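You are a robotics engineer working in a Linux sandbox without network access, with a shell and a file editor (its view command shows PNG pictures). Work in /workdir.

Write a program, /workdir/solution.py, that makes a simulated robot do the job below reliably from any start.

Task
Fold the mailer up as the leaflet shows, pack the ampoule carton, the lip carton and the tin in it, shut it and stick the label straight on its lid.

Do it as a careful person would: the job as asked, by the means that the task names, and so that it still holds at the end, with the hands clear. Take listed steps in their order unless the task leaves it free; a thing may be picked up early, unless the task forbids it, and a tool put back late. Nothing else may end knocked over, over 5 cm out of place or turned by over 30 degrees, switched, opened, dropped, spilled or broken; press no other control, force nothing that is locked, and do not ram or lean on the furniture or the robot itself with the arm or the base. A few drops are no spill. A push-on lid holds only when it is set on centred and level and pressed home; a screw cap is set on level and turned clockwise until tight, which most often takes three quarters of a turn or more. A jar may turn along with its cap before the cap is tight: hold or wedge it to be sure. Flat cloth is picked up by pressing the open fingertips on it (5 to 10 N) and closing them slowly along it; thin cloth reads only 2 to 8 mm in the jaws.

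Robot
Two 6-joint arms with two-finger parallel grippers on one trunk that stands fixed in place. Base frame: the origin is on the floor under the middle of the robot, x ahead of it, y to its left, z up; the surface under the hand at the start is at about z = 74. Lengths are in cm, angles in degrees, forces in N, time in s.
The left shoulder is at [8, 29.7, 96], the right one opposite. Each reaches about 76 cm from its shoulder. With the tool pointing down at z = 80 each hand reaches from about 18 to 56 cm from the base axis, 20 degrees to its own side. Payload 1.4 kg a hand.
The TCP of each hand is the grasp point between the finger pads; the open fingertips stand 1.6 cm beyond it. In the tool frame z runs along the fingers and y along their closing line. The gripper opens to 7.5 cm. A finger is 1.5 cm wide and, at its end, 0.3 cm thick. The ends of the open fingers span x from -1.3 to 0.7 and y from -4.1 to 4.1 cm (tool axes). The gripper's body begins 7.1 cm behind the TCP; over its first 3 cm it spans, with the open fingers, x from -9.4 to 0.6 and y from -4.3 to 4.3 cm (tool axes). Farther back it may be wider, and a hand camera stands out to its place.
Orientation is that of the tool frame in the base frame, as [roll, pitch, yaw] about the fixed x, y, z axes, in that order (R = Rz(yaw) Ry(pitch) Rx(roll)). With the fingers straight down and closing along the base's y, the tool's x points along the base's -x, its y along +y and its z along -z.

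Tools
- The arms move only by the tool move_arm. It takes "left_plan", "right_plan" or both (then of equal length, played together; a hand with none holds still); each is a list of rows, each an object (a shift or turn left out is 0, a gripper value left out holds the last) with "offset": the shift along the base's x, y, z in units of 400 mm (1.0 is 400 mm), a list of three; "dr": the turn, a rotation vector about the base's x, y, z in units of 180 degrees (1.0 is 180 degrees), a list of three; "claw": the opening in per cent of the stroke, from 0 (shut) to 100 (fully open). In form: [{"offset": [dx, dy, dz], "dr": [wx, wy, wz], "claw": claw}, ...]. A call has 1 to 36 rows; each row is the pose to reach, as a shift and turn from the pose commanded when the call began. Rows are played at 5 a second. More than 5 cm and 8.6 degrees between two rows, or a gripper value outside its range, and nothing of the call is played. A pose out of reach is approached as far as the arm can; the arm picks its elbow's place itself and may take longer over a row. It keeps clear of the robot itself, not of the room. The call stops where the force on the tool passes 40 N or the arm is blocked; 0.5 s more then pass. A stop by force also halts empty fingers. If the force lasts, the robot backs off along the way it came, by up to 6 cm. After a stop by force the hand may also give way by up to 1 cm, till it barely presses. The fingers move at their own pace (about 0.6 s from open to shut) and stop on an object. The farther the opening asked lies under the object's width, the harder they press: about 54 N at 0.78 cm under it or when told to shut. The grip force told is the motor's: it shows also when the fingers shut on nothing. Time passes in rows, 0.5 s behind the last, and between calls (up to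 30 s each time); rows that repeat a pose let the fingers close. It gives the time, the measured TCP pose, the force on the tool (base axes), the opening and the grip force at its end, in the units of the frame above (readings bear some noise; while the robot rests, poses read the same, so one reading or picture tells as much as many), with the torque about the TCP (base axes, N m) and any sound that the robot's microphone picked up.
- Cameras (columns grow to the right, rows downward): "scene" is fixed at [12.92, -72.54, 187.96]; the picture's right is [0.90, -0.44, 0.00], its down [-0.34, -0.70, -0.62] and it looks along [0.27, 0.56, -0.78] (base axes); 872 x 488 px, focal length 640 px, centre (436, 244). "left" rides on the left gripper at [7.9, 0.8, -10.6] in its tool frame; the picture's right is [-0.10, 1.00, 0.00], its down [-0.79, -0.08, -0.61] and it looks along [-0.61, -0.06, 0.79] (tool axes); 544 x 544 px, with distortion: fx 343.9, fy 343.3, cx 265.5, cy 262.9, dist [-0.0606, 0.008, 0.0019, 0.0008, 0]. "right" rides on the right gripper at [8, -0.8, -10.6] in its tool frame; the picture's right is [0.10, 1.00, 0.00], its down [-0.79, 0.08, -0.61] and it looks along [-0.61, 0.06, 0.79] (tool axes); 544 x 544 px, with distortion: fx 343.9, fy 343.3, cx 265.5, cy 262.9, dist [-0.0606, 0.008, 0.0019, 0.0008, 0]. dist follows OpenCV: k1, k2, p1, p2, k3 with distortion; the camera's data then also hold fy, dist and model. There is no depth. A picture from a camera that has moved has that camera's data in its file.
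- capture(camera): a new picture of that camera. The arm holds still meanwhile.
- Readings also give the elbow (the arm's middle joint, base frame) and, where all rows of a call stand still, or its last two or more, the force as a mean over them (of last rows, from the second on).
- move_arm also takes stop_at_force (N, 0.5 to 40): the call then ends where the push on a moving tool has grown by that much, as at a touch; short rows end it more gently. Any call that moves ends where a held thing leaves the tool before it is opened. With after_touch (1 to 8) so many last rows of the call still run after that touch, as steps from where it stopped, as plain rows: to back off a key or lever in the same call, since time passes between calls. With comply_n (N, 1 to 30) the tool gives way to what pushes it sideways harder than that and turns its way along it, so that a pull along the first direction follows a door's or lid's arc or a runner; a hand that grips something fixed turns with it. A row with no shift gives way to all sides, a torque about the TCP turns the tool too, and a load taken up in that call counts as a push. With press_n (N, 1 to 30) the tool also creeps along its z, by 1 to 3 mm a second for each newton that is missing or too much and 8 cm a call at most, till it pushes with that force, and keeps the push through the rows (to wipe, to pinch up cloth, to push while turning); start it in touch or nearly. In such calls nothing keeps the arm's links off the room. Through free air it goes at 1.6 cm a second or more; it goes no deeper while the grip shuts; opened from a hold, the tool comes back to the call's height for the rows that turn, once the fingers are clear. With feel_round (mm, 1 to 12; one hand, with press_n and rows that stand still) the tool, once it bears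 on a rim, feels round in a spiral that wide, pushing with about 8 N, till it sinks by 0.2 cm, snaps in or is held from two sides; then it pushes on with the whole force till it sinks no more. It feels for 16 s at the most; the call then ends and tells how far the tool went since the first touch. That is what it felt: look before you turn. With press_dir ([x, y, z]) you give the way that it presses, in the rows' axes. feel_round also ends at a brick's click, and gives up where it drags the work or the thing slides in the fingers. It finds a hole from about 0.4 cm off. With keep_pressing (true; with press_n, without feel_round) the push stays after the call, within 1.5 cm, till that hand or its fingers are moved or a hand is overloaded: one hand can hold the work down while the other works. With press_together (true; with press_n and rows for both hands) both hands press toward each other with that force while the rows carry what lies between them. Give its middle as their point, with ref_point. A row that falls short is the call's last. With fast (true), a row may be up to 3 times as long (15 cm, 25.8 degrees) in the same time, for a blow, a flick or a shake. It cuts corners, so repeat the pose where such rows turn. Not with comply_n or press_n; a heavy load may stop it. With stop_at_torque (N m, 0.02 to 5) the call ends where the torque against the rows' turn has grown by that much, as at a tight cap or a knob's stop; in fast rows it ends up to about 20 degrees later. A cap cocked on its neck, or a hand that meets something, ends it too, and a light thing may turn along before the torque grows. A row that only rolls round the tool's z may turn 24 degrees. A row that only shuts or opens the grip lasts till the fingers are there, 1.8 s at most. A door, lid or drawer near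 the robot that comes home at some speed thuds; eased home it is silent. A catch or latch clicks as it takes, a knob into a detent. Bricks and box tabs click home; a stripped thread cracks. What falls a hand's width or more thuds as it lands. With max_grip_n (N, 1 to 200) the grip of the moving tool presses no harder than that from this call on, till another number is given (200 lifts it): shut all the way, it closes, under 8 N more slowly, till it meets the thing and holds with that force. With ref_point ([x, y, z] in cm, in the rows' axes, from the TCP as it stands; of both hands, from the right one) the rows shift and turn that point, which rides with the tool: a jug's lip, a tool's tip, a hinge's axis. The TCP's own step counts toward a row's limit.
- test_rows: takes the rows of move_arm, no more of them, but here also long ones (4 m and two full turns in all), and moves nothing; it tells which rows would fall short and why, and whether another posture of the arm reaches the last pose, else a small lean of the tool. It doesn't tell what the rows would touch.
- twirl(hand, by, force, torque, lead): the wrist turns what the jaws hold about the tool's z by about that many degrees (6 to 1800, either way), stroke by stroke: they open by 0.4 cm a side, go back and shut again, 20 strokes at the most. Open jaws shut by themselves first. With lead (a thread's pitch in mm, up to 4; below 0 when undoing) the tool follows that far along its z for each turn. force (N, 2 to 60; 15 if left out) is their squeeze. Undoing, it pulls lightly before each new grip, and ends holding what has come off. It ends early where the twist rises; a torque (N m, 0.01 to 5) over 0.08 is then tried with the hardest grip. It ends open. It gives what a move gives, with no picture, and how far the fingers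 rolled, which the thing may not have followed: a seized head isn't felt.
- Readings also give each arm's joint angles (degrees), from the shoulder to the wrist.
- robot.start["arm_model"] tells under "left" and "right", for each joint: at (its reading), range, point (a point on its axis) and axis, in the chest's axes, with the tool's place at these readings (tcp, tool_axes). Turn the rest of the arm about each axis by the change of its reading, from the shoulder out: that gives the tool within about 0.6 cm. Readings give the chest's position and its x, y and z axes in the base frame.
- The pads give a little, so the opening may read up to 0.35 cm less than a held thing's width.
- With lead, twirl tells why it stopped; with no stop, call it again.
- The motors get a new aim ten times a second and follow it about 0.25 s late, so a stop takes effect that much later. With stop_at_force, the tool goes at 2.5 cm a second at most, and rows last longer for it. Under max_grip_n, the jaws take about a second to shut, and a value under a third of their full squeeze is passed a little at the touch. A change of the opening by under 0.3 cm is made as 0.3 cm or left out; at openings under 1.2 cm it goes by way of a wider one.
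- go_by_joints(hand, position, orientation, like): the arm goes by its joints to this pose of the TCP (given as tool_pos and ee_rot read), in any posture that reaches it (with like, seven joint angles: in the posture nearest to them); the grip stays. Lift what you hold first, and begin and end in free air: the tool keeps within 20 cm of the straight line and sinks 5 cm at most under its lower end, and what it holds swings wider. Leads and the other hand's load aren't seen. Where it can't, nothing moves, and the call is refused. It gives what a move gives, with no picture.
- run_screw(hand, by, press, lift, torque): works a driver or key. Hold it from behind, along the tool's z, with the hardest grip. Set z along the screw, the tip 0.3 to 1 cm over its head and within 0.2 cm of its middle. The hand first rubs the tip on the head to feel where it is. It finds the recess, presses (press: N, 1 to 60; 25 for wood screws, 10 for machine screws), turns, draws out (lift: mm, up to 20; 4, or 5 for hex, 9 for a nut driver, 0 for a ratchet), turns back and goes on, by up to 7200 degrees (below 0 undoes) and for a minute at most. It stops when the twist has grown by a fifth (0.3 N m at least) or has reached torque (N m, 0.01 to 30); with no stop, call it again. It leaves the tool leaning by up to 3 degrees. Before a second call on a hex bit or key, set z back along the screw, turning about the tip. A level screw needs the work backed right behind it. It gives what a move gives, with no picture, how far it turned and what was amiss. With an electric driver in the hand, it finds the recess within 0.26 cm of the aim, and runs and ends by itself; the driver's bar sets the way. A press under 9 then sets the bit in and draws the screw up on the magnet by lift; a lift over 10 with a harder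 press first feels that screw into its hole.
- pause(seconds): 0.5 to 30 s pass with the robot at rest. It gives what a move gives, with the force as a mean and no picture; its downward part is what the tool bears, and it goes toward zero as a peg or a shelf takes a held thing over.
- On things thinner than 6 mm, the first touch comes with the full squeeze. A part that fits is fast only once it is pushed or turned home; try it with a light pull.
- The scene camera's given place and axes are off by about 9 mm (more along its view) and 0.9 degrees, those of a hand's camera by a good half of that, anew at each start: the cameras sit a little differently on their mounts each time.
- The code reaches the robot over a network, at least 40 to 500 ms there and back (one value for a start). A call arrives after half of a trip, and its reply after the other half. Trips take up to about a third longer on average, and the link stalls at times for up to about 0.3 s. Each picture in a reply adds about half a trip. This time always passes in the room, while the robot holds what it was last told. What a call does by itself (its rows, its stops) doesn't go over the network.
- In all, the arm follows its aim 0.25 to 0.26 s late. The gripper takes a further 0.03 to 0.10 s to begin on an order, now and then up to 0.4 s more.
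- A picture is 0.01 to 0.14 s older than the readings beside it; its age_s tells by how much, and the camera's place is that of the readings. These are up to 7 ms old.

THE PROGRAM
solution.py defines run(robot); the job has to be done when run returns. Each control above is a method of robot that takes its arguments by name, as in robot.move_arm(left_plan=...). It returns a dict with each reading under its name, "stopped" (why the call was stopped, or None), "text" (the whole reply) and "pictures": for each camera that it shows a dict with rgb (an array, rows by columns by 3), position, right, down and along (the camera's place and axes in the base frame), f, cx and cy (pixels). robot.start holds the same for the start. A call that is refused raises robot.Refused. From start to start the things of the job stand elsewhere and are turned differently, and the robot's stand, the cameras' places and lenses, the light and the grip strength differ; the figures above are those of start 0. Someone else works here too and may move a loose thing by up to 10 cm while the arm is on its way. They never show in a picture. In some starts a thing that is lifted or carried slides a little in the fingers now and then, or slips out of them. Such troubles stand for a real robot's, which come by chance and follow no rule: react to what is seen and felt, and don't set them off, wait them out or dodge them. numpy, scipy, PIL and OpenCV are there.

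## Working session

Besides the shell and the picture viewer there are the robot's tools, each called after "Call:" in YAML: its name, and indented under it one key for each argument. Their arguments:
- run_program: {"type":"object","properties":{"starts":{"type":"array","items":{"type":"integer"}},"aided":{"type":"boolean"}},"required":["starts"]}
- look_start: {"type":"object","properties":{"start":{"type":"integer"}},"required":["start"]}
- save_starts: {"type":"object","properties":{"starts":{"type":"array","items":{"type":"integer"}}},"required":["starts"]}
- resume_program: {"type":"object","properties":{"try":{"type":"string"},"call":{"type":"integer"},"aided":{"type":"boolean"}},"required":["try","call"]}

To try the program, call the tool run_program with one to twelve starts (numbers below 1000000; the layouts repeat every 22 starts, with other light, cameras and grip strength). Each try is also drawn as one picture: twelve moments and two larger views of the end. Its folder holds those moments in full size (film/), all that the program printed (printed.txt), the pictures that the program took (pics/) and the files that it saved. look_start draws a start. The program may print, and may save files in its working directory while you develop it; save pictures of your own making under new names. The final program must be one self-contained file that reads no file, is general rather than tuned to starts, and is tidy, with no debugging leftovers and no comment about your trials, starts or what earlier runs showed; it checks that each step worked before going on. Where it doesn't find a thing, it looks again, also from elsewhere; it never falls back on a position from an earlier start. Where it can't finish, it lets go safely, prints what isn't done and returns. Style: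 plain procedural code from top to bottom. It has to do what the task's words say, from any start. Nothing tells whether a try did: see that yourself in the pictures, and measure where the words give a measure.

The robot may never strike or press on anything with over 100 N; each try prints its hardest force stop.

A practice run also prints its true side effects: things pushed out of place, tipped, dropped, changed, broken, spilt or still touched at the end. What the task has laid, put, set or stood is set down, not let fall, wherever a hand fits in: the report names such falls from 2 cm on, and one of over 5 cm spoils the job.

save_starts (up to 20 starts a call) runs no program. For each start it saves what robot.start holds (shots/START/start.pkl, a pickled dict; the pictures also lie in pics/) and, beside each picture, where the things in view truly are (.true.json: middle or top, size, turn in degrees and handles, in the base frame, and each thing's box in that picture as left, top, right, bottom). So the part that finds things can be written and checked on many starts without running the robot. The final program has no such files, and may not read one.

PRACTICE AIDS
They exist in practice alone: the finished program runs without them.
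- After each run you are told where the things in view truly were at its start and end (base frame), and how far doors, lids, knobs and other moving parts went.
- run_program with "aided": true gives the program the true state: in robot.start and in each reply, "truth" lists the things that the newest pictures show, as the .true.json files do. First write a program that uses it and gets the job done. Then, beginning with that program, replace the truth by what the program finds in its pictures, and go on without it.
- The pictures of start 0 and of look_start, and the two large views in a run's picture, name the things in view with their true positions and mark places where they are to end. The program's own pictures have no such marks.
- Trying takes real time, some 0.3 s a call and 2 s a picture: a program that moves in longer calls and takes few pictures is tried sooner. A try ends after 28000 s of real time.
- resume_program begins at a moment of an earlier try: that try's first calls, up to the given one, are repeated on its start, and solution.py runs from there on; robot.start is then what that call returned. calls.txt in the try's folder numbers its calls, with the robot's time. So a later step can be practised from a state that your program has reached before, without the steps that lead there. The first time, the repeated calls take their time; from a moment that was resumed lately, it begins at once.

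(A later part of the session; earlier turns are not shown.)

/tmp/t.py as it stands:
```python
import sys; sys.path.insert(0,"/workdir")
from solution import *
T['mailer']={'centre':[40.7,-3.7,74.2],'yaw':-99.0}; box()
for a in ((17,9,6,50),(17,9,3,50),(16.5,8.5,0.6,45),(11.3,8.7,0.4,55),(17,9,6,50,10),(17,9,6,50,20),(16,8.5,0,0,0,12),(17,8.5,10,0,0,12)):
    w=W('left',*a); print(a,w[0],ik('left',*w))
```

```bash
cd /workdir && cat src/50_pack.py src/55_lid.py src/60_label.py src/70_run.py dev/aid.py dev/mk dev/pry.py dev/box.py
```

```text
# ---------------------------------------------------------------- packing

STACK_V = 1.0


def on_thing(hand, pose, bottom, hold, tilt, gap, up=0.0, down=0.0):
    """A waypoint with the fingers across a thing's width. The hold is the hand's lean and its place along the thing."""
    R = about(X, tilt) @ tool(hold[0], spin=90)
    place = (hold[1], -0.6 * up * np.tan(np.radians(tilt)), bottom + 0.3 + dip(R) + 2.4 * abs(R[2, 1]) + up)
    return at(hand, place, R, gap, (0, 0, -down), pose=pose)


def taking_ways(hand, name, hold, turn, tilt):
    wide = min(GOODS[name][1] + 1.8, FULL_GAP)
    return [on_thing(hand, S.goods[name] + (0, 0, turn), TRAY_FLOOR, hold, tilt, gap, up)
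            for gap, up in ((wide, 7), (wide, 2.2), (wide, 0), (0, 0), (0, 9))]


def laying_ways(hand, name, level, hold, turn, tilt):
    width = GOODS[name][1]
    pose = np.array([*placed(S.mailer, (0, STACK_V, 0))[:2], S.mailer[2] + turn])
    return [on_thing(hand, pose, level, hold, tilt, gap, up, down) for gap, up, down in
            ((width, 9.5 - level, 0), (width, 1.2, 0), (width, -0.15, 2), (width + 0.8, 0, 0), (width + 0.8, 9.5 - level, 0))]


def plan_packing(hand, name, level):
    """The hold, and the turn and tilt for taking and for laying, that are the least trouble."""
    long, wide = GOODS[name][:2]
    turns = range(0, 360, 30) if long == wide else (0, 180)
    turns_in_box = (0, -10, 10, 180, 170, 190) if long > 2 * FLOOR_V - 1 else (90, 270, 0, 180)
    cloud, other = obstacles(without=['clutter']), standing(OTHER[hand])
    options = []
    for hold in product((25, 35, 45, 15, 0), {0, 0.33 * (long - wide)}):
        take = min((trouble(hand, taking_ways(hand, name, hold, turn, tilt), cloud, other) + 0.6 * abs(tilt), turn, tilt)
                   for turn, tilt in product(turns, (0, 7, -7)))
        lay = min((trouble(hand, laying_ways(hand, name, level, hold, turn, tilt), cloud, other)
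                   + 0.2 * abs(tilt) + 0.1 * abs(wrap(turn, 90)), turn, tilt) for turn, tilt in product(turns_in_box, (0, 6, -6, 12, -12)))
        options.append((take[0] + lay[0] + 0.5 * hold[1] + 0.02 * abs(hold[0] - 25), hold, take[1:], lay[1:]))
    log(name, min(options))
    return min(options)[1:]


def pack(name, level):
    hand = 'left'
    long, wide = GOODS[name][:2]
    hold, take, lay = plan_packing(hand, name, level)
    travel(hand, taking_ways(hand, name, hold, *take)[0])
    look(hand)
    ways = taking_ways(hand, name, hold, *take)
    stroke(hand, ways[:2], cm=2.5, settle=0)
    stroke(hand, ways[2:3], cm=0.8)
    grip(hand, 0, force=18, wait=0.6)
    stroke(hand, ways[4:], cm=2, carrying=True)
    local = np.outer(np.linspace(-1, 1, 3) * (long - wide) / 2 - hold[1], about(Y, hold[0])[:, 0])
    S.load[hand] = np.c_[local, np.full(3, wide / 2)]
    travel(hand, laying_ways(hand, name, level, hold, *lay)[0]._replace(gap=0), carrying=True)
    S.load[hand] = NO_LOAD
    look(hand)
    ways = laying_ways(hand, name, level, hold, *lay)
    stroke(hand, [way._replace(gap=0) for way in ways[:2]], cm=2, carrying=True)
    stroke(hand, [ways[2]._replace(gap=0)], cm=0.5, settle=2)
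    grip(hand, ways[3].gap)
    stroke(hand, ways[3:], cm=2)
    look(hand)


def pack_goods():
    level = CARD
    for name, size in GOODS.items():
        pack(name, level)
        level += size[2]


# ---------------------------------------------------------------- the lid

LID_HINGE = np.array([0, FLOOR_V + 0.1, WALL + CARD / 2])
LID = TUCK_V - LID_V


def on_lid(hand, angle, place, R, gap=0.0, down=0.0, finger=None):
    """A waypoint that is given for the upright lid and has turned forward with it by this angle."""
    turn = about(X, angle)
    return at(hand, LID_HINGE + turn @ place, turn @ R, gap, (0, 0, -down), None if finger is None else turn @ finger)


def hold_lid(hand, avoid):
    """Takes the upright lid from the side, across its flat wing."""
    def make(lean, s):
        R = tool(lean, spin=90)
        return [on_lid(hand, 0, (7.2, 0, s) - back * R[:, 2], R, gap) for back, gap in ((9.5, 4.5), (0, 4.5), (0, 0))]
    chosen = choose(hand, make, obstacles(without=['lid', hand + ' wing']), swept(OTHER[hand], avoid), lean=(62, 55, 68), s=(6, 5))
    arrive({hand: make(**chosen)[0], OTHER[hand]: avoid[0]})
    look(hand)
    stroke(hand, make(**chosen)[:2], cm=2.5)
    grip(hand, 0)


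def let_lid_go(hand):
    grip(hand, 3.5)
    stroke(hand, [shifted(S.aim[hand], -9.5 * S.aim[hand].R[:, 2])], cm=2.5, settle=0)


def tuck_flap_ways(hand):
    """The tuck flap is creased only so far that it still springs against the front wall, which keeps the lid shut."""
    def make(lean, u):
        return pinch_fold_ways(hand, LID_HINGE + (u, 0, LID), Z, -Y, tool(lean, spin=90), 5.1, S.folds.get('tuck flap', 0), flat=False)
    chosen = choose(hand, lambda **choice: joined(make(**choice)), obstacles(without=['tuck flap', 'lid', hand + ' wing']), None,
                    lean=(52, 60, 45), u=(1, 3))
    return lambda: make(**chosen)


def wing_ways(hand):
    def make(lean, s):
        return pinch_fold_ways(hand, LID_HINGE + (WING_U + 0.2, 0, s), X, -Y, tool(lean, spin=90), 3.7, S.folds.get(hand + ' wing', 0))
    chosen = choose(hand, lambda **choice: joined(make(**choice)), obstacles(without=[hand + ' wing', 'lid']), None,
                    lean=(60, 56, 64), s=(5.2, 4.6))
    return lambda: make(**chosen)


def fold_standing(hand, make, pressed):
    """Gives back the waypoints that let the flap go."""
    travel(hand, make().enter[0])
    look(hand)
    ways = make()
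    pinch_fold(hand, ways, pressed)
    return ways.leave


def fold_lid_flaps():
    """The right hand keeps hold of its wing, so as to steady the lid."""
    tuck = tuck_flap_ways('right')
    hold_lid('left', joined(tuck()))
    stroke('right', fold_standing('right', tuck, 0))
    expect(tuck_flap=63)
    look('right')
    leave = fold_standing('right', wing_ways('right'), 0.4)
    expect(right_wing=172)
    let_lid_go('left')
    stroke('left', fold_standing('left', wing_ways('left'), 0.8), max_grip_n=200)
    expect(left_wing=95)
    look('left')
    return leave


def shutting_ways(hand, lean, u):
    """The open fingers sit over the lid's front corner and carry it down; one then presses the lid home."""
    def astride(angle, up=0.0, behind=0.0, force=0.0):
        R = about(X, -min(angle + 8, 28)) @ tool(np.interp(angle, (0, 30), (lean, 20)), spin=90)
        gap = 3.9 / abs(R[1, 1])
        down = 1.3 + gap * abs(R[2, 1]) - 0.5 * abs(R[2, 0])
        return on_lid(hand, angle, (u, CARD / 2 + behind, LID - down + up), R, gap + behind, force, Y)

    def on_top(angle, force, up=0.0):
        return on_lid(hand, angle, (u, CARD / 2 + 0.2 + up, 7.4), about(X, -7 - angle) @ tool(20, spin=90), 4.4, force, Y)
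    return SimpleNamespace(
        enter=[astride(0, 6, 1.5), astride(0, 3.5, 1.5), astride(0, 2, 1.5, 3), astride(0, 0.6, 1.5, 4), astride(0, 0.2, 0, 4)],
        carry=[astride(angle, force=np.interp(angle, (15, 35), (5, 2.5))) for angle in (5, 15, 25, 35, 45, 52, 58, 63, 68)],
        press=[on_top(70, 7), on_top(76, 8), on_top(83, 8), on_top(90, 10), on_top(90, 16)],
        leave=[on_top(90, 6), on_top(90, 0), on_top(90, 0, 1.5), on_top(90, 0, 8)])


def shut_lid(hand, leave):
    chosen = choose(hand, lambda **choice: joined(shutting_ways(hand, **choice)),
                    obstacles(without=['lid', 'tuck flap', 'left wing', 'right wing', 'front wall']), None, lean=(35, 25, 45), u=(2, 4))
    travel(hand, shutting_ways(hand, **chosen).enter[0])
    look(hand)
    ways = shutting_ways(hand, **chosen)
    for way in ways.enter[:3]: stroke(hand, [way])
    stroke(OTHER[hand], leave, max_grip_n=200)
    expect(right_wing=100)
    for way in ways.enter[3:] + ways.carry + ways.press + ways.leave: stroke(hand, [way])
    expect(lid=90, tuck_flap=90)
    look(hand)


# ---------------------------------------------------------------- the label

LABEL_U, LABEL_PINCH = 2.1, 1.3
LID_TOP = WALL + CARD


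def at_label(pose, height, hold, tilt, gap, ahead=0.0, back=0.0):
    """A waypoint of the right hand that pinches the label's near end by its faces. The hold is the hand's yaw and spin."""
    R = about(X, -tilt) @ tool(0, 90, -hold[0], hold[1])
    level = R[:, 2] * (1, 1, 0)
    tip = np.array([1.7 * cos_sin(hold[0])[1], LABEL_PINCH - LABEL_HALF[1] + ahead, height]) - back * level / length(level)
    return at('right', tip, R, gap, pose=pose)


def label_taking_ways(hold, tilt):
    return [at_label(S.places['label'], FEEDER_TOP + up, hold, tilt, gap, back=back)
            for gap, back, up in ((4, 4, 0.5), (4, 0, 0.3), (0, 0, 0.3), (0, 0, 6))]


def label_laying_ways(pose, hold, tilt):
    """The label's far edge meets the lid first, and the fingers come down in an arc about it."""
    def way(angle, gap=0.0, back=0.0, up=0.0):
        c, s = np.multiply(cos_sin(angle), 2 * LABEL_HALF[1] - LABEL_PINCH)
        return at_label(pose, LID_TOP + s + up, hold, tilt, gap, 2 * LABEL_HALF[1] - LABEL_PINCH - c, back)
    return SimpleNamespace(over=[way(tilt + 5, up=4), way(tilt + 5, up=1.3)], down=[way(angle) for angle in np.linspace(tilt + 5, 7, 6)],
                           leave=[way(7, 1), way(7, 1, 3), way(7, 1, 3, 6)])


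def label_place():
    return np.array([*placed(S.mailer, (LABEL_U, 0, 0))[:2], S.mailer[2]])


def plan_label():
    """The hold, and the hand's tilt for taking and for laying, that are the least trouble."""
    at_feeder, at_box = obstacles(without=['label', 'feeder']), obstacles(without=['lid', 'label'])
    options = []
    for hold in product((0, 20, -20, 40, -40), (90, -90)):
        take = min((trouble('right', label_taking_ways(hold, tilt), at_feeder, None) + 0.15 * max(tilt, 22), tilt) for tilt in (15, 22, 30, 40))
        lay = min((trouble('right', joined(label_laying_ways(label_place(), hold, tilt)), at_box, None) + 0.08 * tilt, tilt) for tilt in (30, 40, 50))
        options.append((take[0] + lay[0] + 0.03 * abs(hold[0]), hold, take[1], lay[1]))
    log('label', min(options))
    return min(options)[1:]


def on_label(u, v, R, up=0.0, force=0.0):
    return at('left', (-u, v, LID_TOP + dip(R) + up), R, 0, (0, 0, -force), pose=label_place())


def stick_label():
    hold, take, lay = plan_label()
    park('left')
    travel('right', label_taking_ways(hold, take)[0])
    look('right')
    ways = label_taking_ways(hold, take)
    stroke('right', ways[:2])
    stroke('right', ways[2:3], settle=3)
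    stroke('right', ways[3:], carrying=True)
    del S.places['label']
    ways = label_laying_ways(label_place(), hold, lay)
    travel('right', ways.over[0], carrying=True)
    stroke('right', ways.over[1:], carrying=True)

    def make(lean, yaw):
        R = tool(lean, 0, yaw, 90)
        return [on_label(-5, 2.5, R, 7), on_label(0, 2.5, R, 2.5), on_label(0, 2.5, R, 0.5), on_label(0, 2.5, R, 0, 6)]
    chosen = choose('left', make, obstacles(without=['lid']), swept('right', ways.down + ways.leave), lean=(25, 35, 45, 55), yaw=(0, -15, -30))
    travel('left', make(**chosen)[0])
    look('left')
    stroke('right', label_laying_ways(label_place(), hold, lay).down, cm=0.6)
    stroke('left', make(**chosen)[1:])
    stroke('right', label_laying_ways(label_place(), hold, lay).leave, cm=0.6)
    park('right')
    R = tool(chosen['lean'], 0, chosen['yaw'], 90)
    dabs = ((0.8, 0), (0.1, 0), (0, 7), (0, 7), (0.1, 0), (0.8, 0))
    spots = product((0, -2, 2), np.linspace(3.3, -3.3, 6))
    stroke('left', [on_label(0, 2.5, R, 0.8)] + [on_label(u, v, R, *dab) for u, v in spots for dab in dabs])
    let_go('left')
    look('left')


# ---------------------------------------------------------------- the job

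def set_up(robot):
    S.robot, S.reply, S.clicks, S.label_there = robot, robot.start, 0, True
    S.aim, S.sent, S.lead, S.places, S.unsure, S.latched, S.packed = {}, {}, {}, {}, [], [], []
    S.error, S.mount, S.cast, S.load = ({hand: value for hand in HANDS} for value in (NO_ERROR, np.zeros(3), np.zeros(2), NO_LOAD))
    S.doubt = np.diag(np.r_[ARM_SPREAD, ARM_SPREAD, MOVED] ** 2)
    S.mailer, S.folds, S.clutter = np.zeros(3), dict.fromkeys(NAMES[1:], 0.0), np.zeros((0, 3))
    for hand in HANDS:
        start_from_reading(hand, S.reply[hand + '_finger_gap'])


def back_off():
    """Both hands stop pushing, open a little and draw back along their fingers."""
    for hand in HANDS:
        start_from_reading(hand, S.sent[hand].gap)
    S.load = dict.fromkeys(HANDS, NO_LOAD)
    move({hand: [S.aim[hand]._replace(gap=min(reading(hand).gap + 1.8, FULL_GAP))] for hand in HANDS}, settle=3, max_grip_n=200)
    for hand in HANDS:
        here = S.aim[hand]
        if here.p[2] < TABLE + 18:
            for back in (9, 6, 3):
                ways = [shifted(here, -back * here.R[:, 2]), shifted(here, 3 * Z - back * here.R[:, 2])]
                if limit_margin(loaded_joints(hand, ways)[0]) > -1:
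                    move({hand: ways}, cm=2)
                    break


def fold_next():
    """Takes the next step of folding the box. Tells whether there was one left."""
    if 'left' not in S.latched:
        if S.folds['front wall'] < 74:
            fold_front_wall()
        elif S.folds['right front ear'] < 68:
            fold_front_ear('right')
        elif S.folds['left front ear'] < 68:
            fold_front_ear('left')
        elif edge_height('left inner wall') < 2.5:
            lay_straight(S.edge + 5)
            lift_side_flap('left')
        elif S.folds['left back ear'] < 72:
            fold_back_ear('left')
        elif S.folds['right back ear'] < 72:
            fold_back_ear('right')
        else:
            roll_left_side()
    elif 'right' not in S.latched:
        goal = room_for_right_side()
        if length((goal - S.mailer) * (1, 1, 0.4)) > 3:
            slide_box('left', goal)
        elif edge_height('right inner wall') < 2.5:
            lift_side_flap('right')
        else:
            roll_right_side()
    else:
        return False
    return True


def see_through(take_step, most):
    """Takes steps until none is left. After one that fails, the hands let go and the table is looked over anew."""
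    trouble_met = 'it took too many steps'
    for _ in range(most):
        try:
            if not take_step():
                return
        except (Failed, S.robot.Refused) as failure:
            trouble_met = str(failure)
            print(f'Trying again, as {failure}.')
            back_off()
            survey(S.unsure)
    raise Failed(trouble_met)


# ================================================================ development aids
import builtins, pickle, json, base64, sys, time
np.set_printoptions(precision=2, suppress=True, linewidth=200)
T = {}; QS = []
DRY = __name__ == '__main__'
def log(*a):
    if DRY: builtins.print(*a)
    else:
        with open('log.txt', 'a') as f: builtins.print(*a, file=f)
def note(r):
    for t in r.get('truth') or []: T[t['name']] = t
def short(n): return ''.join(w[0] if w not in ('wing', 'top') else w[0].upper() for w in n.split())
def angles(r):
    d = {t['name'].replace('mailer ', ''): t for t in r.get('truth') or []}
    m = d.get('mailer')
    return (f"{m['centre'][0]},{m['centre'][1]},{m['yaw']:.0f} t{m.get('tilt')} " if m else '') + ' '.join(short(n) + ':%.0f' % t['now'] for n, t in sorted(d.items()) if 'now' in t and abs(t['now']) > 1.5)
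class Spy:
    def __init__(self, robot): self.r = robot; self.start = robot.start; self.n = 0; self.Refused = robot.Refused; self.looks = []
    def move_arm(self, **kw):
        r = self.r.move_arm(**kw); self.n += 1; note(r)
        extra = [l for l in r['text'].split('\n') if l and not l.startswith(('left_', 'right_', 'left joints allow', 'right joints allow', 'time_s', 'chest', 'truth', 'stops so'))]
        if extra or r['stopped']: log('   TEXT', (r['stopped'] or '')[:75], [e[:150] for e in extra if not e.startswith('stopped')], r['left_ft_force'], r['right_ft_force'])
        return r
    def capture(self, camera):
        r = self.r.capture(camera=camera); self.n += 1; note(r)
        if VERBOSE: log(f'#{self.n + BASE} cap {camera[0]}', angles(r))
        self.looks.append(dict(call=self.n + BASE, camera=camera, truth=dict(T), fresh=[t['name'] for t in r.get('truth') or []], state=state(('room', 'clutter')), reply={k: v for k, v in S.reply.items() if k not in ('pictures', 'truth')}))
        if not DRY: pickle.dump(self.looks, open('looks.pkl', 'wb'))
        return r
    def __getattr__(self, k): return getattr(self.r, k)
def state(skip=()): return pickle.loads(pickle.dumps({k: (v if k not in ('aim', 'sent') else {h: tuple(w) for h, w in v.items()}) for k, v in vars(S).items() if k not in ('robot', 'reply', *skip)}))
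def checkpoint(name):
    log(f'== {name} t={S.reply["time_s"]}')
    if not DRY: pickle.dump((S.robot.n + BASE, state(), T), open(f'cp_{name}.pkl', 'wb'))
def why(arm, cloud, other):
    c = arm.centres[:arm.real]; d, i = cloud.query(c); d = d - arm.radii; r, b = np.unravel_index(d.argmin(), d.shape)
    loc = (cloud.data[i[r, b]] - placed(S.mailer, np.zeros(3))) @ about(Z, S.mailer[2])
    out = 'cloud %.1f ball %d row %d/%d at %s' % (d.min(), b, r, arm.real, loc.round(0))
    out += ' table %.1f' % (c[..., 2] - TABLE - arm.radii)[:, :len(ARM_BALLS)].min()
    out += ' beam %.1f' % (np.hypot(np.maximum(arm.centres[:, 5:, 0] - BEAM[0], 0), np.maximum(arm.centres[:, 5:, 2] - BEAM[1], 0)) - arm.radii[5:]).min()
    if other is not None: out += ' arm %.1f' % min((length(arm.centres[:, :, None] - o[None, None]) - arm.radii[:, None] - other.radii).min() for o in other.centres)
    return out
_move, _choose = move, choose
def move(plans, *a, **k):
    ok = _move(plans, *a, **k)
    f = sys._getframe(1); names = []
    while f and len(names) < 2:
        if f.f_code.co_name not in ('stroke', 'grip', 'together'): names.append(f'{f.f_code.co_name}:{f.f_lineno}')
        f = f.f_back
    if VERBOSE and not DRY and (VERBOSE > 1 or not names[0].startswith(('travel', 'let_go')) or not ok):
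        B = about(Z, S.mailer[2])
        for h, w in list(plans.items())[:1 if names[0].startswith(('lead_round', 'pinch_fold')) else 2]:
            f1 = lambda v: ' '.join('%.1f' % x for x in v)
            log(f'#{S.robot.n + BASE} {names[0].split(":")[0]} {h[0]} tip {f1(tip_on_mailer(h))} err {f1((as_true(h, reading(h)).p - w[-1].p) @ B * (OUTWARD[h], 1, 1))} F {" ".join("%.0f" % x for x in np.array(S.reply[h + "_ft_force"]) @ B * (OUTWARD[h], 1, 1))} g{S.reply[h + "_finger_gap"]} |', angles(S.reply))
    return ok
def choose(hand, make, cloud, other, **choices):
    t = time.time(); c = _choose(hand, make, cloud, other, **choices); ways = make(**c); arm = swept(hand, ways)
    cost = trouble(hand, ways, cloud, other)
    if cost > 3 or (DRY and '-v' in sys.argv):
        log('  choose', sys._getframe(1).f_code.co_name, hand[0], {k: (v if np.ndim(v) < 2 else [i for i, x in enumerate(choices[k]) if x is v][0]) for k, v in c.items()},
            'cost %.1f margin %.0f q3 %.0f strain %.0f room %.1f (%.1fs)' % (cost, limit_margin(arm.q), arm.q[:, 2].min(), arm.strain, room_for(arm, cloud, other).min(), time.time() - t), why(arm, cloud, other) if room_for(arm, cloud, other).min() < 1 else '')
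    return c
_stroke = stroke
def stroke(hand, ways, *a, **k):
    if sys._getframe(1).f_code.co_name == 'travel':
        arm = swept(hand, [S.aim[hand]._replace(push=np.zeros(3)), *ways]); room = room_for(arm, obstacles(), standing(OTHER[hand])).min()
        if room < 1: log('  TRAVEL', hand, sys._getframe(2).f_code.co_name, 'room %.1f margin %.0f' % (room, limit_margin(arm.q)), why(arm, obstacles(), standing(OTHER[hand])))
    return _stroke(hand, ways, *a, **k)
def pose_of(t): return np.array([t['centre'][0], t['centre'][1], t['yaw']])
def true_folds(): return {**({'front wall': 0} if DRY else {}), **{n[7:].replace('lid wing', 'wing'): t['now'] for n, t in T.items() if 'now' in t and n.startswith('mailer ')}}
_learn = learn
def learn(fit):
    ok = _learn(fit); tf = true_folds(); st = dict(zip(NAMES[1:], fit.state[9:]))
    line = '   fit %s %s sh %.2f st %.2f n%d cam %.1f %.1f' % (fit.view.hand[0], 'ok' if ok else 'BAD', fit.share, fit.stray, len(fit.view.edges), length(fit.state[:3]), length(fit.state[3:6]))
    line += ' M %.1f %.1f %.0f' % tuple(fit.state[6:9])
    if 'mailer' in T: d = fit.state[6:9] - pose_of(T['mailer']); line += ' (d %.1f %.1f %.1f)' % (d[0], d[1], wrap(d[2]))
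    line += ''.join(' %s:%.0f%s' % (short(n), st[n], '/%.0f' % tf[n] if n in tf else '') for n in st if n in fit.guessed or abs(st[n] - tf.get(n, st[n])) > 12)
    if VERBOSE or not ok: log(line)
    return ok
class Dry:
    Refused = RuntimeError
    def __init__(self, start):
        self.start = pickle.load(open(f'/workdir/shots/{start}/start.pkl', 'rb')); self.time = 0; self.pics = 0
        self.start['truth'] = sum((json.load(open(f'/workdir/shots/{start}/pics/000_{c}.true.json'))['things'] for c in ('scene', 'left', 'right')), [])
        self.s = {k: v for k, v in self.start.items() if k != 'truth'}; self.s['text'] = ''
    def move_arm(self, **kw):
        for h in HANDS:
            for r in kw.get(h + '_plan', [])[-1:]:
                self.s[h + '_tool_pos'] = np.array(self.s[h + '_tool_pos']) + 40 * np.array(r['offset'])
                self.s[h + '_ee_rot'] = Rotation.from_matrix(turned(180 * np.array(r['dr'])) @ Rotation.from_euler('xyz', self.s[h + '_ee_rot'], degrees=True).as_matrix()).as_euler('xyz', degrees=True)
                self.s[h + '_finger_gap'] = r['claw'] * 0.075; n = len(kw[h + '_plan'])
        self.s['time_s'] = round(self.s['time_s'] + 0.8 + 0.2 * n, 1)
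        return dict(self.s)
    def capture(self, camera): return dict(self.s)
def begin(robot):
    global BASE
    _set_up(robot); S.robot = Spy(robot); note(robot.start); S.done = []
    if RESUME:
        BASE, st, t = pickle.loads(base64.b64decode(RESUME)); T.update(t)
        for k, v in st.items(): setattr(S, k, v if k not in ('aim', 'sent') else {h: Way(*w) for h, w in v.items()})
        if not DRY: note(robot.start)
        else:
            for h, w in S.sent.items(): robot.s.update({h + '_tool_pos': w.p - FINGERTIP * w.R[:, 2], h + '_ee_rot': Rotation.from_matrix(w.R).as_euler('xyz', degrees=True)})
_set_up, set_up = set_up, begin
def print(*a):
    log('PRINT', *a)
    if not DRY: builtins.print(*a)
    else: raise SystemExit
def tracked(f):
    def g(*a, **k):
        name = '_'.join([f.__name__] + [x for x in a if isinstance(x, str)]).replace(' ', '_')
        if DRY and '-v' in sys.argv: log('>', name, S.mailer)
        if not DRY and sys._getframe(1).f_code.co_name.endswith('_next'): checkpoint('%03d_%s' % (S.robot.n + BASE, name))
        if name == STOP: raise Stop
        return f(*a, **k)
    return g
class Stop(Exception): pass
STOP = None
for n in 'fold_front_wall fold_front_ear lift_side_flap fold_back_ear roll_left_side roll_right_side slide_box pack fold_lid_flaps shut_lid stick_label lay_straight'.split(): globals()[n] = tracked(globals()[n])
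if DRY:
    def look(hand, guesses=None, spread=None):
        S.robot.looks.append(0); S.folds.update({n: a[-1] for n, a in (guesses or {}).items()})
    def picture(hand): S.robot.looks.append(0)
    def find_mailer(views, unsure=()): return True
    def tip_on_mailer(hand): return (S.aim[hand].p - placed(S.mailer, np.zeros(3))) @ about(Z, S.mailer[2]) * (OUTWARD[hand], 1, 1)
    def true_up(hand): pass
    def pinch(hand, name, force=200): grip(hand, 0, force)
    _seat = seat_tabs
    def seat_tabs(hand, R):
        try: _seat(hand, R)
        except Failed as e:
            if 'click' not in str(e): raise
    def survey(unsure=()):
        look_from(LOOKOUTS)
        if hasattr(S, 'room'): return
        S.mailer = pose_of(T['mailer']); S.mailer[2] = wrap(S.mailer[2] + 90) - 90; L = S.places['label'] = pose_of(T['label']); S.places['feeder'] = np.r_[placed(L, (0, 4.3, 0))[:2], L[2]]; S.edge = L[0] - 24
        tray = pose_of(T['goods tray']) if 'goods tray' in T else np.array([T['tin']['centre'][0] + 2.5, T['tin']['centre'][1], T['tin']['yaw']])
        cl = np.zeros(TABLE_CELLS.shape[:2], np.uint8)
        for pose, size in ((tray, (13.5, 30.5)), (S.places['feeder'], (12.5, 15)), (np.array([S.edge + 70, S.mailer[1], -90]), (36, 38))):
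            cl |= (abs((TABLE_CELLS - placed(pose, np.zeros(3))) @ about(Z, pose[2]))[..., :2] < np.array(size) / 2).all(-1)
        S.clutter = TABLE_CELLS[cl > 0]; S.room = cv2.distanceTransform(1 - cl, cv2.DIST_L2, 5) - cv2.distanceTransform(cl, cv2.DIST_L2, 5) - 0.5 + cl
BASE, VERBOSE, RESUME = 0, 1, None
#!/usr/bin/env python3
"""mk TEST [-r cp.pkl] [-d starts...] [-u]: builds solution.py from src + dev aids, and dry-runs it"""
import sys,glob,base64,subprocess,os
os.chdir('/workdir'); a=sys.argv[1:]
parts=sorted(glob.glob('src/*.py'))+['dev/aid.py']+[a[0]]
s=''.join(open(p).read() for p in parts)
if '-r' in a: s+='RESUME = %r\n'%base64.b64encode(open(a[a.index('-r')+1],'rb').read())
s+='''if DRY:
    run(Dry(int(sys.argv[1]))); print('dry ok', S.reply['time_s'], 's', S.robot.n, 'calls', len(S.robot.looks), 'looks')
'''
open('solution.py','w').write(s); compile(s,'solution.py','exec')
if '-d' in a:
    for k in a[a.index('-d')+1:]:
        if not k.isdigit(): break
        r=subprocess.run(['python3','solution.py',k]+(['-v'] if '-v' in a else []),capture_output=True,text=True)
        print('--- start',k); print('\n'.join(l for l in r.stdout.split('\n') if l and ' cap ' not in l and 'CHECKP' not in l)+r.stderr[-600:])
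def pw(radius, z, inward=0.0, down=0.0, lean=-3, yaw=12, forward=11, gap=7.4):
    R = about(Z, -yaw) @ about(X, forward) @ tool(lean, spin=90)
    place = (5 + 0.55 * (1 - cos_sin(lean)[0]) * np.sign(lean), -FLOOR_V - radius, z + 0.5 * abs(R[2, 0]))
    return at('right', place, R, gap, inward * Y - down * Z, finger=-Y)
# (z, N, down, lean, yaw, forward)
VAR = {
 'B': [(0, 7.5, 3, -3, 14, 8), (0, 7.5, 2, 22, 14, 8), (0, 7.5, 1, 22, 0, 21), (0, 5, 1, 22, 0, 21)],
 'C': [(0, 7.5, 3, 0, 14, 8), (0.6, 8, 0, 0, 14, 8), (0.2, 8, 0, 28, 16, 8), (0.1, 8, 0, 28, 0, 21), (0, 5, 1, 28, 0, 21)],
 'D': [(0, 7.5, 3, 0, 22, 3), (0.1, 9, 0, 28, 22, 3), (0.1, 9, 0, 28, 0, 21), (0, 5, 1, 28, 0, 21)],
 'E': [(0, 7.5, 3, 3, -14, 8), (0.1, 8, 0, -20, -14, 8), (0.1, 8, 0, -20, 0, 21), (0, 5, 1, -20, 0, 21)],
 'F': [(0, 7.5, 3, -3, 6, 18), (0.1, 8, 0, 28, 18, 18), (0.1, 8, 0, 28, 0, 21), (0, 5, 1, 28, 0, 21)],
 'G': [(0, 7.5, 3, 0, 0, 2), (0.8, 8, 0, 0, 0, 2), (0.8, 8, 0, 0, 0, 21), (0, 5, 1, 0, 0, 21)],
}
def fw(): return '%5.1f' % true_folds()['front wall']
def run(robot):
    global VERBOSE
    set_up(robot)
    try:
        survey(); log('edge', S.edge, 'goal', work_pose(S.edge + 15.3))
        lay_straight(S.edge + 15.3); checkpoint('laid')
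        path = [pw(8.3, 9), pw(8.3, 0), pw(6.8, 0, 7.5, 0, 28, 0, 21), pw(6.8, 0, 7.5, 0, -20, 0, 21)]
        hold_down('left', [(-1, 3.8), (0, 3.8), (1, 3.8)], path, [{'front wall': 90}], 18)
        stroke('left', [S.aim['left']._replace(push=S.aim['left'].push - 4 * X)])
        look('right'); checkpoint('held'); VERBOSE = 0
        floor = None
        for stepwise in (True, False):
            for name, rows in VAR.items():
                post = rows[0][3:]
                try:
                    stroke('right', [pw(8.1, 1.0, 0, 0, *post), pw(8.1, 0.1, 0, 0, *post), pw(8.1, 0, 0, 6, *post)], cm=1.2)
                    floor = tip_on_mailer('right')[2] - 3.7 * cos_sin(post[2])[1]
                    stroke('right', [pw(8.1, floor, 2, 4, *post), pw(6.9, floor, 9, 4, *post), pw(6.9, floor, 7.5, 4, *post)], cm=0.6)
                    edge = np.clip(3.7 * cos_sin(post[2])[0] * cos_sin(post[1])[0] - tip_on_mailer('right')[1] - FLOOR_V - WALL, -0.8, 0.8)
                    ways = [pw(WALL + edge, floor + z, *rest) for z, *rest in rows[1:]]
                    out = []
                    for part in [[w] for w in ways] if stepwise else [ways]:
                        stroke('right', part, settle=0); out.append(fw() + '(%.1f)' % felt('right')[0])
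                    log(name, 'floor %.2f edge %.2f' % (floor, edge), *out, 'in %.1f' % (tip_on_mailer('right')[1] + FLOOR_V + WALL - 3.45), angles(S.reply))
                    stroke('right', [pw(8.1, 1.0, 0, 0, *rows[-1][3:])], settle=0)
                    if true_folds()['front wall'] > 1.5: log('rest', fw())
                except Failed as e: log(name, 'FAILED', e); stroke('right', [pw(8.1, 2.0)])
                if true_folds()['front wall'] > 8: raise Failed('bent')
        checkpoint('end')
    except Failed as e: log('FAILED', e)
def run(robot):
    set_up(robot)
    try:
        if not RESUME: survey(); checkpoint('survey')
        see_through(fold_next, 20); checkpoint('box'); log('DONE box')
    except Failed as e: log('FAILED', e)
    except Stop: log('STOPPED')
```

```bash
cd /workdir && ls runs | tail -12 && cat dev/lg && grep -v "^ *fit" runs/067_start11/log.txt | cut -c1-170 | head -40; echo; grep -v "^ *fit" runs/067_start2/log.txt | cut -c1-230 | tail -22
```

```text
063_start9
064_start9
065_start9
066_start9
067_start10
067_start11
067_start12
067_start14
067_start15
067_start2
067_start20
067_start4
#!/bin/bash
# lg [run-number-or-dir] [grep pattern]
cd /workdir; if [ -z "$1" ] || [ "$1" = - ]; then d=$(ls -d runs/* | tail -1); else d=$(ls -d runs/$1* | tail -1); fi; echo $d; grep -E "${2:-.}" $d/log.txt | cut -c1-200; cat $d/printed.txt | tail -8
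#3 cap l 47.5,4.0,141 t0 
#4 cap r 47.5,4.0,141 t0 
#7 cap l 47.5,4.0,141 t0 
#8 cap r 47.5,4.0,141 t0 
#11 cap l 47.5,4.0,141 t0 
#12 cap r 47.5,4.0,141 t0 
edge 22.0 goal [ 37.3  -5.  -90. ]
#15 drag l tip -6.1 -9.0 2.0 err -0.1 -0.0 0.1 F -0 -0 2 g0.0 | 47.5,4.0,141 t0 
#15 drag r tip -1.2 8.3 1.8 err 0.3 0.3 -0.3 F -0 -1 2 g0.0 | 47.5,4.0,141 t0 
#16 drag l tip -11.5 7.5 0.9 err 0.6 -0.2 0.5 F 3 -0 -1 g0.0 | 39.7,-2.3,164 t0 
#16 drag r tip -3.2 18.0 0.6 err 0.0 -0.1 0.1 F -2 -2 -2 g0.0 | 39.7,-2.3,164 t0 
#17 drag l tip -12.4 7.7 9.4 err -0.3 -0.1 -0.0 F -2 -1 -4 g0.0 | 39.7,-2.3,164 t0 
#17 drag r tip -3.1 18.1 9.7 err 0.2 -0.1 0.2 F 0 0 -3 g0.0 | 39.7,-2.3,164 t0 
#20 cap l 39.7,-2.3,164 t0 
#21 cap r 39.7,-2.3,164 t0 
#24 drag l tip -0.2 -8.7 1.9 err -0.2 0.3 -0.1 F 1 -1 2 g0.0 | 39.7,-2.3,164 t0 
#24 drag r tip 1.6 8.2 1.9 err 0.1 0.2 -0.2 F -1 -1 3 g0.0 | 39.7,-2.3,164 t0 
#25 drag l tip -6.7 -12.8 0.8 err 0.5 -0.1 0.3 F 4 -1 -3 g0.0 | 39.2,2.9,-176 t0 
#25 drag r tip -1.7 1.9 1.2 err -0.4 -0.2 0.7 F 0 1 -1 g0.0 | 39.2,2.9,-176 t0 
#26 drag l tip -7.4 -12.8 9.6 err -0.1 -0.1 0.1 F -0 -0 -3 g0.0 | 39.2,2.9,-176 t0 
#26 drag r tip -1.3 2.1 9.6 err 0.0 0.0 0.1 F 1 1 -3 g0.0 | 39.2,2.9,-176 t0 
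#29 cap l 39.2,2.9,-176 t0 
#30 cap r 39.2,2.9,-176 t0 
#33 drag l tip -0.1 -9.0 1.7 err -0.1 -0.0 -0.2 F -1 1 3 g0.0 | 39.2,2.9,-176 t0 
#33 drag r tip 4.6 8.1 1.8 err 0.1 0.1 -0.2 F 0 -0 4 g0.0 | 39.2,2.9,-176 t0 
#34 drag l tip -4.9 -6.0 0.9 err 0.8 0.2 0.5 F -0 -2 1 g0.0 | 39.0,1.7,-168 t0 
#34 drag r tip 2.2 10.3 0.6 err 0.7 -0.6 0.1 F 2 0 -2 g0.0 | 39.0,1.7,-168 t0 
#35 drag l tip -5.6 -6.3 9.7 err 0.2 -0.1 0.3 F 1 -0 -3 g0.0 | 39.0,1.7,-168 t0 
#35 drag r tip 1.9 10.5 9.7 err 0.4 -0.4 0.2 F 1 -0 -3 g0.0 | 39.0,1.7,-168 t0 
#38 cap l 39.0,1.7,-168 t0 
#39 cap r 39.0,1.7,-168 t0 
#42 drag l tip 5.8 -9.0 1.9 err -0.2 -0.0 -0.0 F -1 1 2 g0.0 | 39.0,1.7,-168 t0 
#42 drag r tip 4.5 8.2 1.7 err -0.0 0.2 -0.3 F -0 1 2 g0.0 | 39.0,1.7,-168 t0 
#43 drag l tip -3.8 -9.2 0.9 err 1.2 0.4 0.5 F 4 2 -2 g0.0 | 38.0,1.0,-155 t0 
#43 drag r tip 2.7 9.8 0.8 err 0.1 -0.4 0.3 F 1 0 -2 g0.0 | 38.0,1.0,-155 t0 
#44 drag l tip -4.7 -9.9 9.7 err 0.2 -0.2 0.3 F 1 -1 -2 g0.0 | 38.0,1.0,-155 t0 
#44 drag r tip 2.5 9.8 9.7 err -0.1 -0.4 0.2 F 1 1 -4 g0.0 | 38.0,1.0,-155 t0 
#47 cap l 38.0,1.0,-155 t0 
#48 cap r 38.0,1.0,-155 t0 
#51 drag l tip 5.9 -9.2 1.8 err -0.1 -0.2 -0.1 F -0 1 2 g0.0 | 38.0,1.0,-155 t0 

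#28 cap r 34.5,-6.3,-92 t0 
== held t=49.1
   TEXT  ["right hand out of reach, approached as far as the arm can: row 3 (row 3: the arm would meet the robot's body; short by 1.3 cm and 1.0 degrees)"] [0.8, 1.5, 19.1] [-0.6, -0.2, 1.1]
   TEXT  ['right hand out of reach, approached as far as the arm can: row 4 (row 4: the arm would meet the other arm; short by 0.5 cm and 0.0 degrees)'] [3.4, -0.1, 19.6] [-1.4, -0.5, -2.8]
B floor 6.80 edge 0.80   0.1(26.6)   0.1(47.3)   0.1(41.4) in -3.0 34.5,-6.3,-92 t0 
   TEXT  ["right hand out of reach, approached as far as the arm can: row 1 (row 1: the arm would meet the robot's body; short by 1.5 cm and 1.0 degrees)"] [4.2, -0.6, 18.3] [1.4, -1.2, 3.4]
   TEXT  ["right hand out of reach, approached as far as the arm can: row 7 (row 7: the arm would meet the robot's body; short by 0.7 cm and 1.0 degrees)"] [3.8, 0.0, 18.9] [-0.4, 3.5, 2.1]
C floor 9.37 edge -0.80   0.1(30.7)   0.1(56.7)   0.1(73.6)   0.1(65.6) in 1.8 34.4,-6.3,-92 t0 
D floor 9.39 edge -0.80   0.1(54.0)   0.1(75.5)   0.1(66.5) in 1.9 34.4,-6.3,-92 t0 
   TEXT  ["right hand out of reach, approached as far as the arm can: row 7 (row 7: the arm would meet the robot's body; short by 1.0 cm and 2.0 degrees)"] [3.9, 0.7, 19.0] [-0.1, -1.8, 2.1]
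   TEXT  ['right hand out of reach, approached as far as the arm can: row 2 (row 2: the arm would meet the other arm; short by 0.3 cm and 6.0 degrees)'] [4.2, 0.3, 19.0] [-0.7, -2.9, -1.5]
E floor 9.90 edge -0.80   0.1(32.3)   0.1(38.5)   0.1(36.2) in 1.9 34.4,-6.3,-92 t0 
   TEXT  ["right hand out of reach, approached as far as the arm can: row 5 (row 5: the arm would meet the robot's body; short by 0.6 cm and 1.0 degrees)"] [3.6, 0.1, 19.6] [0.2, 0.0, 2.2]
F floor 10.11 edge -0.80   0.1(83.7)   0.1(80.3)   0.1(73.9) in 2.5 34.4,-6.3,-92 t0 
G floor 10.11 edge -0.80   0.0(31.6)   0.0(54.5)   0.0(51.7) in 2.5 34.4,-6.3,-92 t0 
B floor 10.04 edge -0.80   0.0(70.6) in 2.5 34.4,-6.3,-92 t0 
C floor 10.13 edge -0.80   0.0(73.0) in 2.6 34.4,-6.3,-92 t0 
D floor 10.15 edge -0.80   0.0(72.5) in 2.5 34.3,-6.4,-92 t0 
E floor 10.09 edge -0.80   0.0(36.8) in 2.3 34.3,-6.4,-92 t0 
F floor 10.16 edge -0.80   0.0(72.7) in 2.4 34.3,-6.4,-92 t0 
G floor 10.13 edge -0.80   0.0(50.5) in 2.4 34.3,-6.4,-92 t0 
== end t=186.4
```

```bash
cd /workdir && cat dev/vis.py v/t.py; cat dev/coll.py | head -40; cat dev/probes.py | cut -c1-200
```

```text
import glob, pickle, json, sys, time
exec(''.join(open(p).read() for p in sorted(glob.glob('/workdir/src/*.py'))))
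from PIL import Image
np.set_printoptions(precision=2, suppress=True, linewidth=200)
def log(*a): print(*a)
def short(n): return ''.join(w[0] if w not in ('wing', 'top') else w[0].upper() for w in n.split())
def load_picture(path):
    d = json.load(open(path[:-4] + '.json')); d['rgb'] = np.array(Image.open(path).convert('RGB')); return d
def load_state(st):
    for k, v in st.items(): setattr(S, k, v if k not in ('aim', 'sent') else {h: Way(*w) for h, w in v.items()})
def load_cp(path):
    n, st, T = pickle.load(open(path, 'rb')); load_state(st); return T
def looks(run):
    d = glob.glob(f'/workdir/runs/{run}')[0]; L = pickle.load(open(d + '/looks.pkl', 'rb'))
    files = sorted(glob.glob(d + '/pics/*.png'), key=lambda f: int(f.split('/')[-1].split('_')[0]))[-len(L):]
    for l, f in zip(L, files):
        assert f.endswith(l['camera'] + '.png'), f
        l['file'] = f
    return L
def open_look(l, state=None):
    load_state(pickle.loads(pickle.dumps(state or l['state']))); S.reply = dict(l['reply'])
    return view_of(l['camera'], load_picture(l['file']))
def now_state(): return np.r_[np.zeros(6), S.mailer, [S.folds[n] for n in NAMES[1:]]]
def draw(view, state=None, text='', zoom=1, marks=(), edges=True, mask=None):
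    im = np.clip(view.rgb[..., ::-1] * 1.3, 0, 255).astype(np.uint8).copy()
    if mask is not None: im[cv2.morphologyEx(np.uint8(mask), cv2.MORPH_GRADIENT, disc(1)) > 0] = (255, 0, 255)
    im = cv2.resize(im, None, fx=zoom, fy=zoom)
    dot = lambda p, r, c: cv2.circle(im, tuple(np.round((p + .5) * zoom - .5).astype(int)), r, c, -1)
    if edges:
        for p in view.edges: dot(p, 0, (0, 255, 255))
    if state is not None:
        for p in visible_rim(view, state)[0]: dot(p, 1, (255, 120, 0))
    if len(marks):
        for p in projected(view, view.eye, np.array(marks))[0]:
            if abs(p).max() < 2000: dot(p, 3, (0, 0, 255))
    im = im[::-1, ::-1].copy()
    cv2.putText(im, text, (4, 22), 0, 0.7, (0, 255, 0), 2)
    return im
def sheet(ims, cols, scale=1.0, out='/workdir/v/a.png'):
    ims = [cv2.resize(i, (int(544 * scale), int(544 * scale * i.shape[0] / i.shape[1])), interpolation=cv2.INTER_AREA) for i in ims]
    h = max(i.shape[0] for i in ims); ims = [np.pad(i, ((0, h - i.shape[0]), (0, 0), (0, 0))) for i in ims]
    ims += [ims[0] * 0] * (-len(ims) % cols)
    cv2.imwrite(out, np.vstack([np.hstack(ims[k:k + cols]) for k in range(0, len(ims), cols)]))
exec(open('/workdir/dev/vis.py').read())
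ims=[]
for s in (10,12,15):
    L=looks(f'067_start{s}')
    for l in L:
        if l['camera']=='right' and l is not L[3] and l is not L[5]:
            v=open_look(l, L[-1]['state']); T=L[-1]['truth']['label']
            res=[]
            for middle, pixels in outlines(v, v.colours['white'], 600)[:8]:
                if len(pixels)>60:
                    pose, share = fitted_body(v, block(*2 * LABEL_HALF, FEEDER_TOP - 0.01, FEEDER_TOP), middle, pixels); res.append((pose.round(1), round(share,2)))
            print(s,l['call'],T['centre'],T['yaw'],[r for r in res if r[1]>0.1], S.cast['right'])
            ims.append(draw(v,None,f'{s} {l["call"]}',mask=v.colours['white'],edges=False))
sheet(ims,3,0.7)
def chain(*rows):
    out = []
    for link, a, b, r, n in rows:
        out += [(link, *(np.array(a) * (1 - t) + np.array(b) * t), r) for t in np.linspace(0, 1, n)]
    return np.array(out)
BALLS = chain((0, (0, 0, 0), (0, 0, 26.4), 4.2, 5), (1, (0, 0, 0), (2.3, 0, 6), 5.5, 2), (1, (4, 0, 7), (21, 0, 5), 3.2, 7), (1, (24.6, 0, 6), (24.6, 0, 6), 4.6, 1),
              (2, (0.4, 0, 6), (4.5, 0, 2.6), 2.9, 3), (2, (5, 0, 0), (7.2, 0, -1.2), 2.8, 2), (2, (7.5, 0, 1), (7.5, 0, 2.4), 2.6, 2),
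              (3, (-4.4, 0, -18), (-4.4, 0, -12), 3.0, 3), (3, (-8.2, -3.1, -8.6), (-0.6, -3.1, -8.6), 1.8, 4), (3, (-8.2, 3.1, -8.6), (-0.6, 3.1, -8.6), 1.8, 4),
              (3, (-8.2, 0, -8.6), (-0.6, 0, -8.6), 1.8, 2), (3, (1, 0, -11.5), (6, 0, -11.5), 1.2, 3), (3, (8.5, 0, -11.4), (8.5, 0, -11.4), 2.2, 1))
def links(h, q):
    s = SIDE[h]
    R = rv([0, 0, -s * q[0]]); p = np.array([6, 30 * s, 96.0]) + R @ [2, 0, 0]
    R = R @ rv([0, q[1], 0]); F = [(p, R)]; p = p + R @ [0, 0, 26.4]
    R = R @ rv([0, q[2] - 90, 0]); F.append((p, R)); p = p + R @ [24.5, 0, 6]
    R = R @ rv([0, q[3] - 90, 0]); p = p + R @ [0, 0, -7.4]; F.append((p, R))
    R = R @ rv([s * (q[4] - 90), 0, 0]) @ rv([0, 0, s * q[5]]) @ DOWN; F.append((p + R @ [4.4, 0, 16.63], R))
    return F
def balls(h, p, R):
    F = links(h, ik(h, p, R)); k = BALLS[:, 0].astype(int)
    return np.array([f[0] for f in F])[k] + np.einsum('nij,nj->ni', np.array([f[1] for f in F])[k], BALLS[:, 1:4])
def arm_gap(a, b):
    D = np.linalg.norm(a[:, None] - b[None], axis=2) - BALLS[:, 4][:, None] - BALLS[:, 4][None]
    return D.min()
def beam_gap(a):
    d = np.hypot(np.maximum(a[:, 0] - 16.3, 0), np.maximum(a[:, 2] - 88.7, 0)) - BALLS[:, 4]
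    return d[7:].min()
PROBES=[('body', 'left', [26.37, 22.59, 87.01, -179.63, -10.36, -100.77], None, [-14.0, 0.0, 0.0]), ('arm', 'right', [34.77, 21.42, 82.42, 170.91, 7.06, 172.78], [45.22, 3.95, 79.68, -160.88, 26.26, -
```

```bash
cd /workdir && cat runs/*/log.txt | grep -o "[a-z]* hand out of reach[^]]*" | sed 's/[0-9.]\+/N/g' | sort | uniq -c | sort -rn | cut -c1-260 | head; cat runs/*/log.txt | grep -o "[a-z]* hand out of reach[^]]*" | grep -v "meet" | tail -5 | cut -c1-250; cat runs/*/log.txt | grep "TEXT" | sed 's/[-0-9.]\+/N/g' | cut -c1-90 | sort | uniq -c | sort -rn | head -20; ls runs/067_start2; sed -n 25,36p runs/067_start2/calls.txt | cut -c1-200
```

```text
     13 left hand out of reach, approached as far as the arm can: row N (row N: the arm would meet the other arm; short by N cm and N degrees)'
     10 right hand out of reach, approached as far as the arm can: row N (row N: the arm would meet the robot's body; short by N cm and N degrees)"
     10 left hand out of reach, approached as far as the arm can: row N (row N: the arm would meet the robot's body; short by N cm and N degrees)"
      4 right hand out of reach, approached as far as the arm can: row N (row N: the arm would meet the other arm; short by N cm and N degrees)'
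      1 left hand out of reach, approached as far as the arm can: row N (row N: the arm would meet the other arm; short by N cm and N degrees)', 'stops so far: N, the hardest at N N'
      1 left hand out of reach, approached as far as the arm can: row N (row N: the arm would meet the other arm; short by N cm and N degrees)
      1 left hand out of reach, approached as far as the arm can: row N (row N: the arm can't take that pose from this posture; short by N cm and N degree"
left hand out of reach, approached as far as the arm can: row 1 (row 1: the arm can't take that pose from this posture; short by 0.0 cm and 3.0 degree"
     23    TEXT ['stops so far: N, the hardest at N N']
     11    TEXT  ['left hand out of reach, approached as far as the arm can: row N (row N: the arm
     10    TEXT  ["right hand out of reach, approached as far as the arm can: row N (row N: the ar
      9    TEXT  ["left hand out of reach, approached as far as the arm can: row N (row N: the arm
      6    TEXT  ['heard: click, click'] [N, N, N] [N, N, N]
      4    TEXT stopped in row N (left hand): the force on the tool passed its limit at N N (the r
      3    TEXT ['left hand out of reach, approached as far as the arm can: row N (row N: the arm 
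      3    TEXT  ['right hand out of reach, approached as far as the arm can: row N (row N: the ar
      2    TEXT stopped in row N (right hand): the force on the tool passed its limit at N [] [N, 
      2    TEXT stopped in row N (left hand): the held thing left the tool; the commanded p [] [N,
      2    TEXT stopped in row N (left hand): the held thing left the tool; the commanded  [] [N, 
      2    TEXT ["left hand out of reach, approached as far as the arm can: row N (row N: the arm 
      1    TEXT stopped in row N (left hand): the held thing left the tool; the commanded pose is 
      1    TEXT stopped in row N (left hand): the force on the tool passed its limit at N  [] [N, 
      1    TEXT stopped in row N (left hand): the force on the tool passed its limit at N  ['heard
      1    TEXT stopped in row N (left hand): the arm was blocked (hand on something outside); the
      1    TEXT ['stops so far: N, the hardest at N N', 'stopped in row N (right hand): the force 
      1    TEXT ['right hand out of reach, approached as far as the arm can: row N (row N: the arm
calls.txt
cp_end.pkl
cp_held.pkl
cp_laid.pkl
film
film.png
log.txt
looks.pkl
pics
printed.txt
solution.py
25 46.2 s move_arm
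26 48.2 s move_arm
27 49.1 s move_arm
28 49.2 s capture
29 50.5 s move_arm
30 51.8 s move_arm
31 53.2 s move_arm
32 54.5 s move_arm
33 55.2 s move_arm
34 56.0 s move_arm
35 57.9 s move_arm
36 62.5 s move_arm
```

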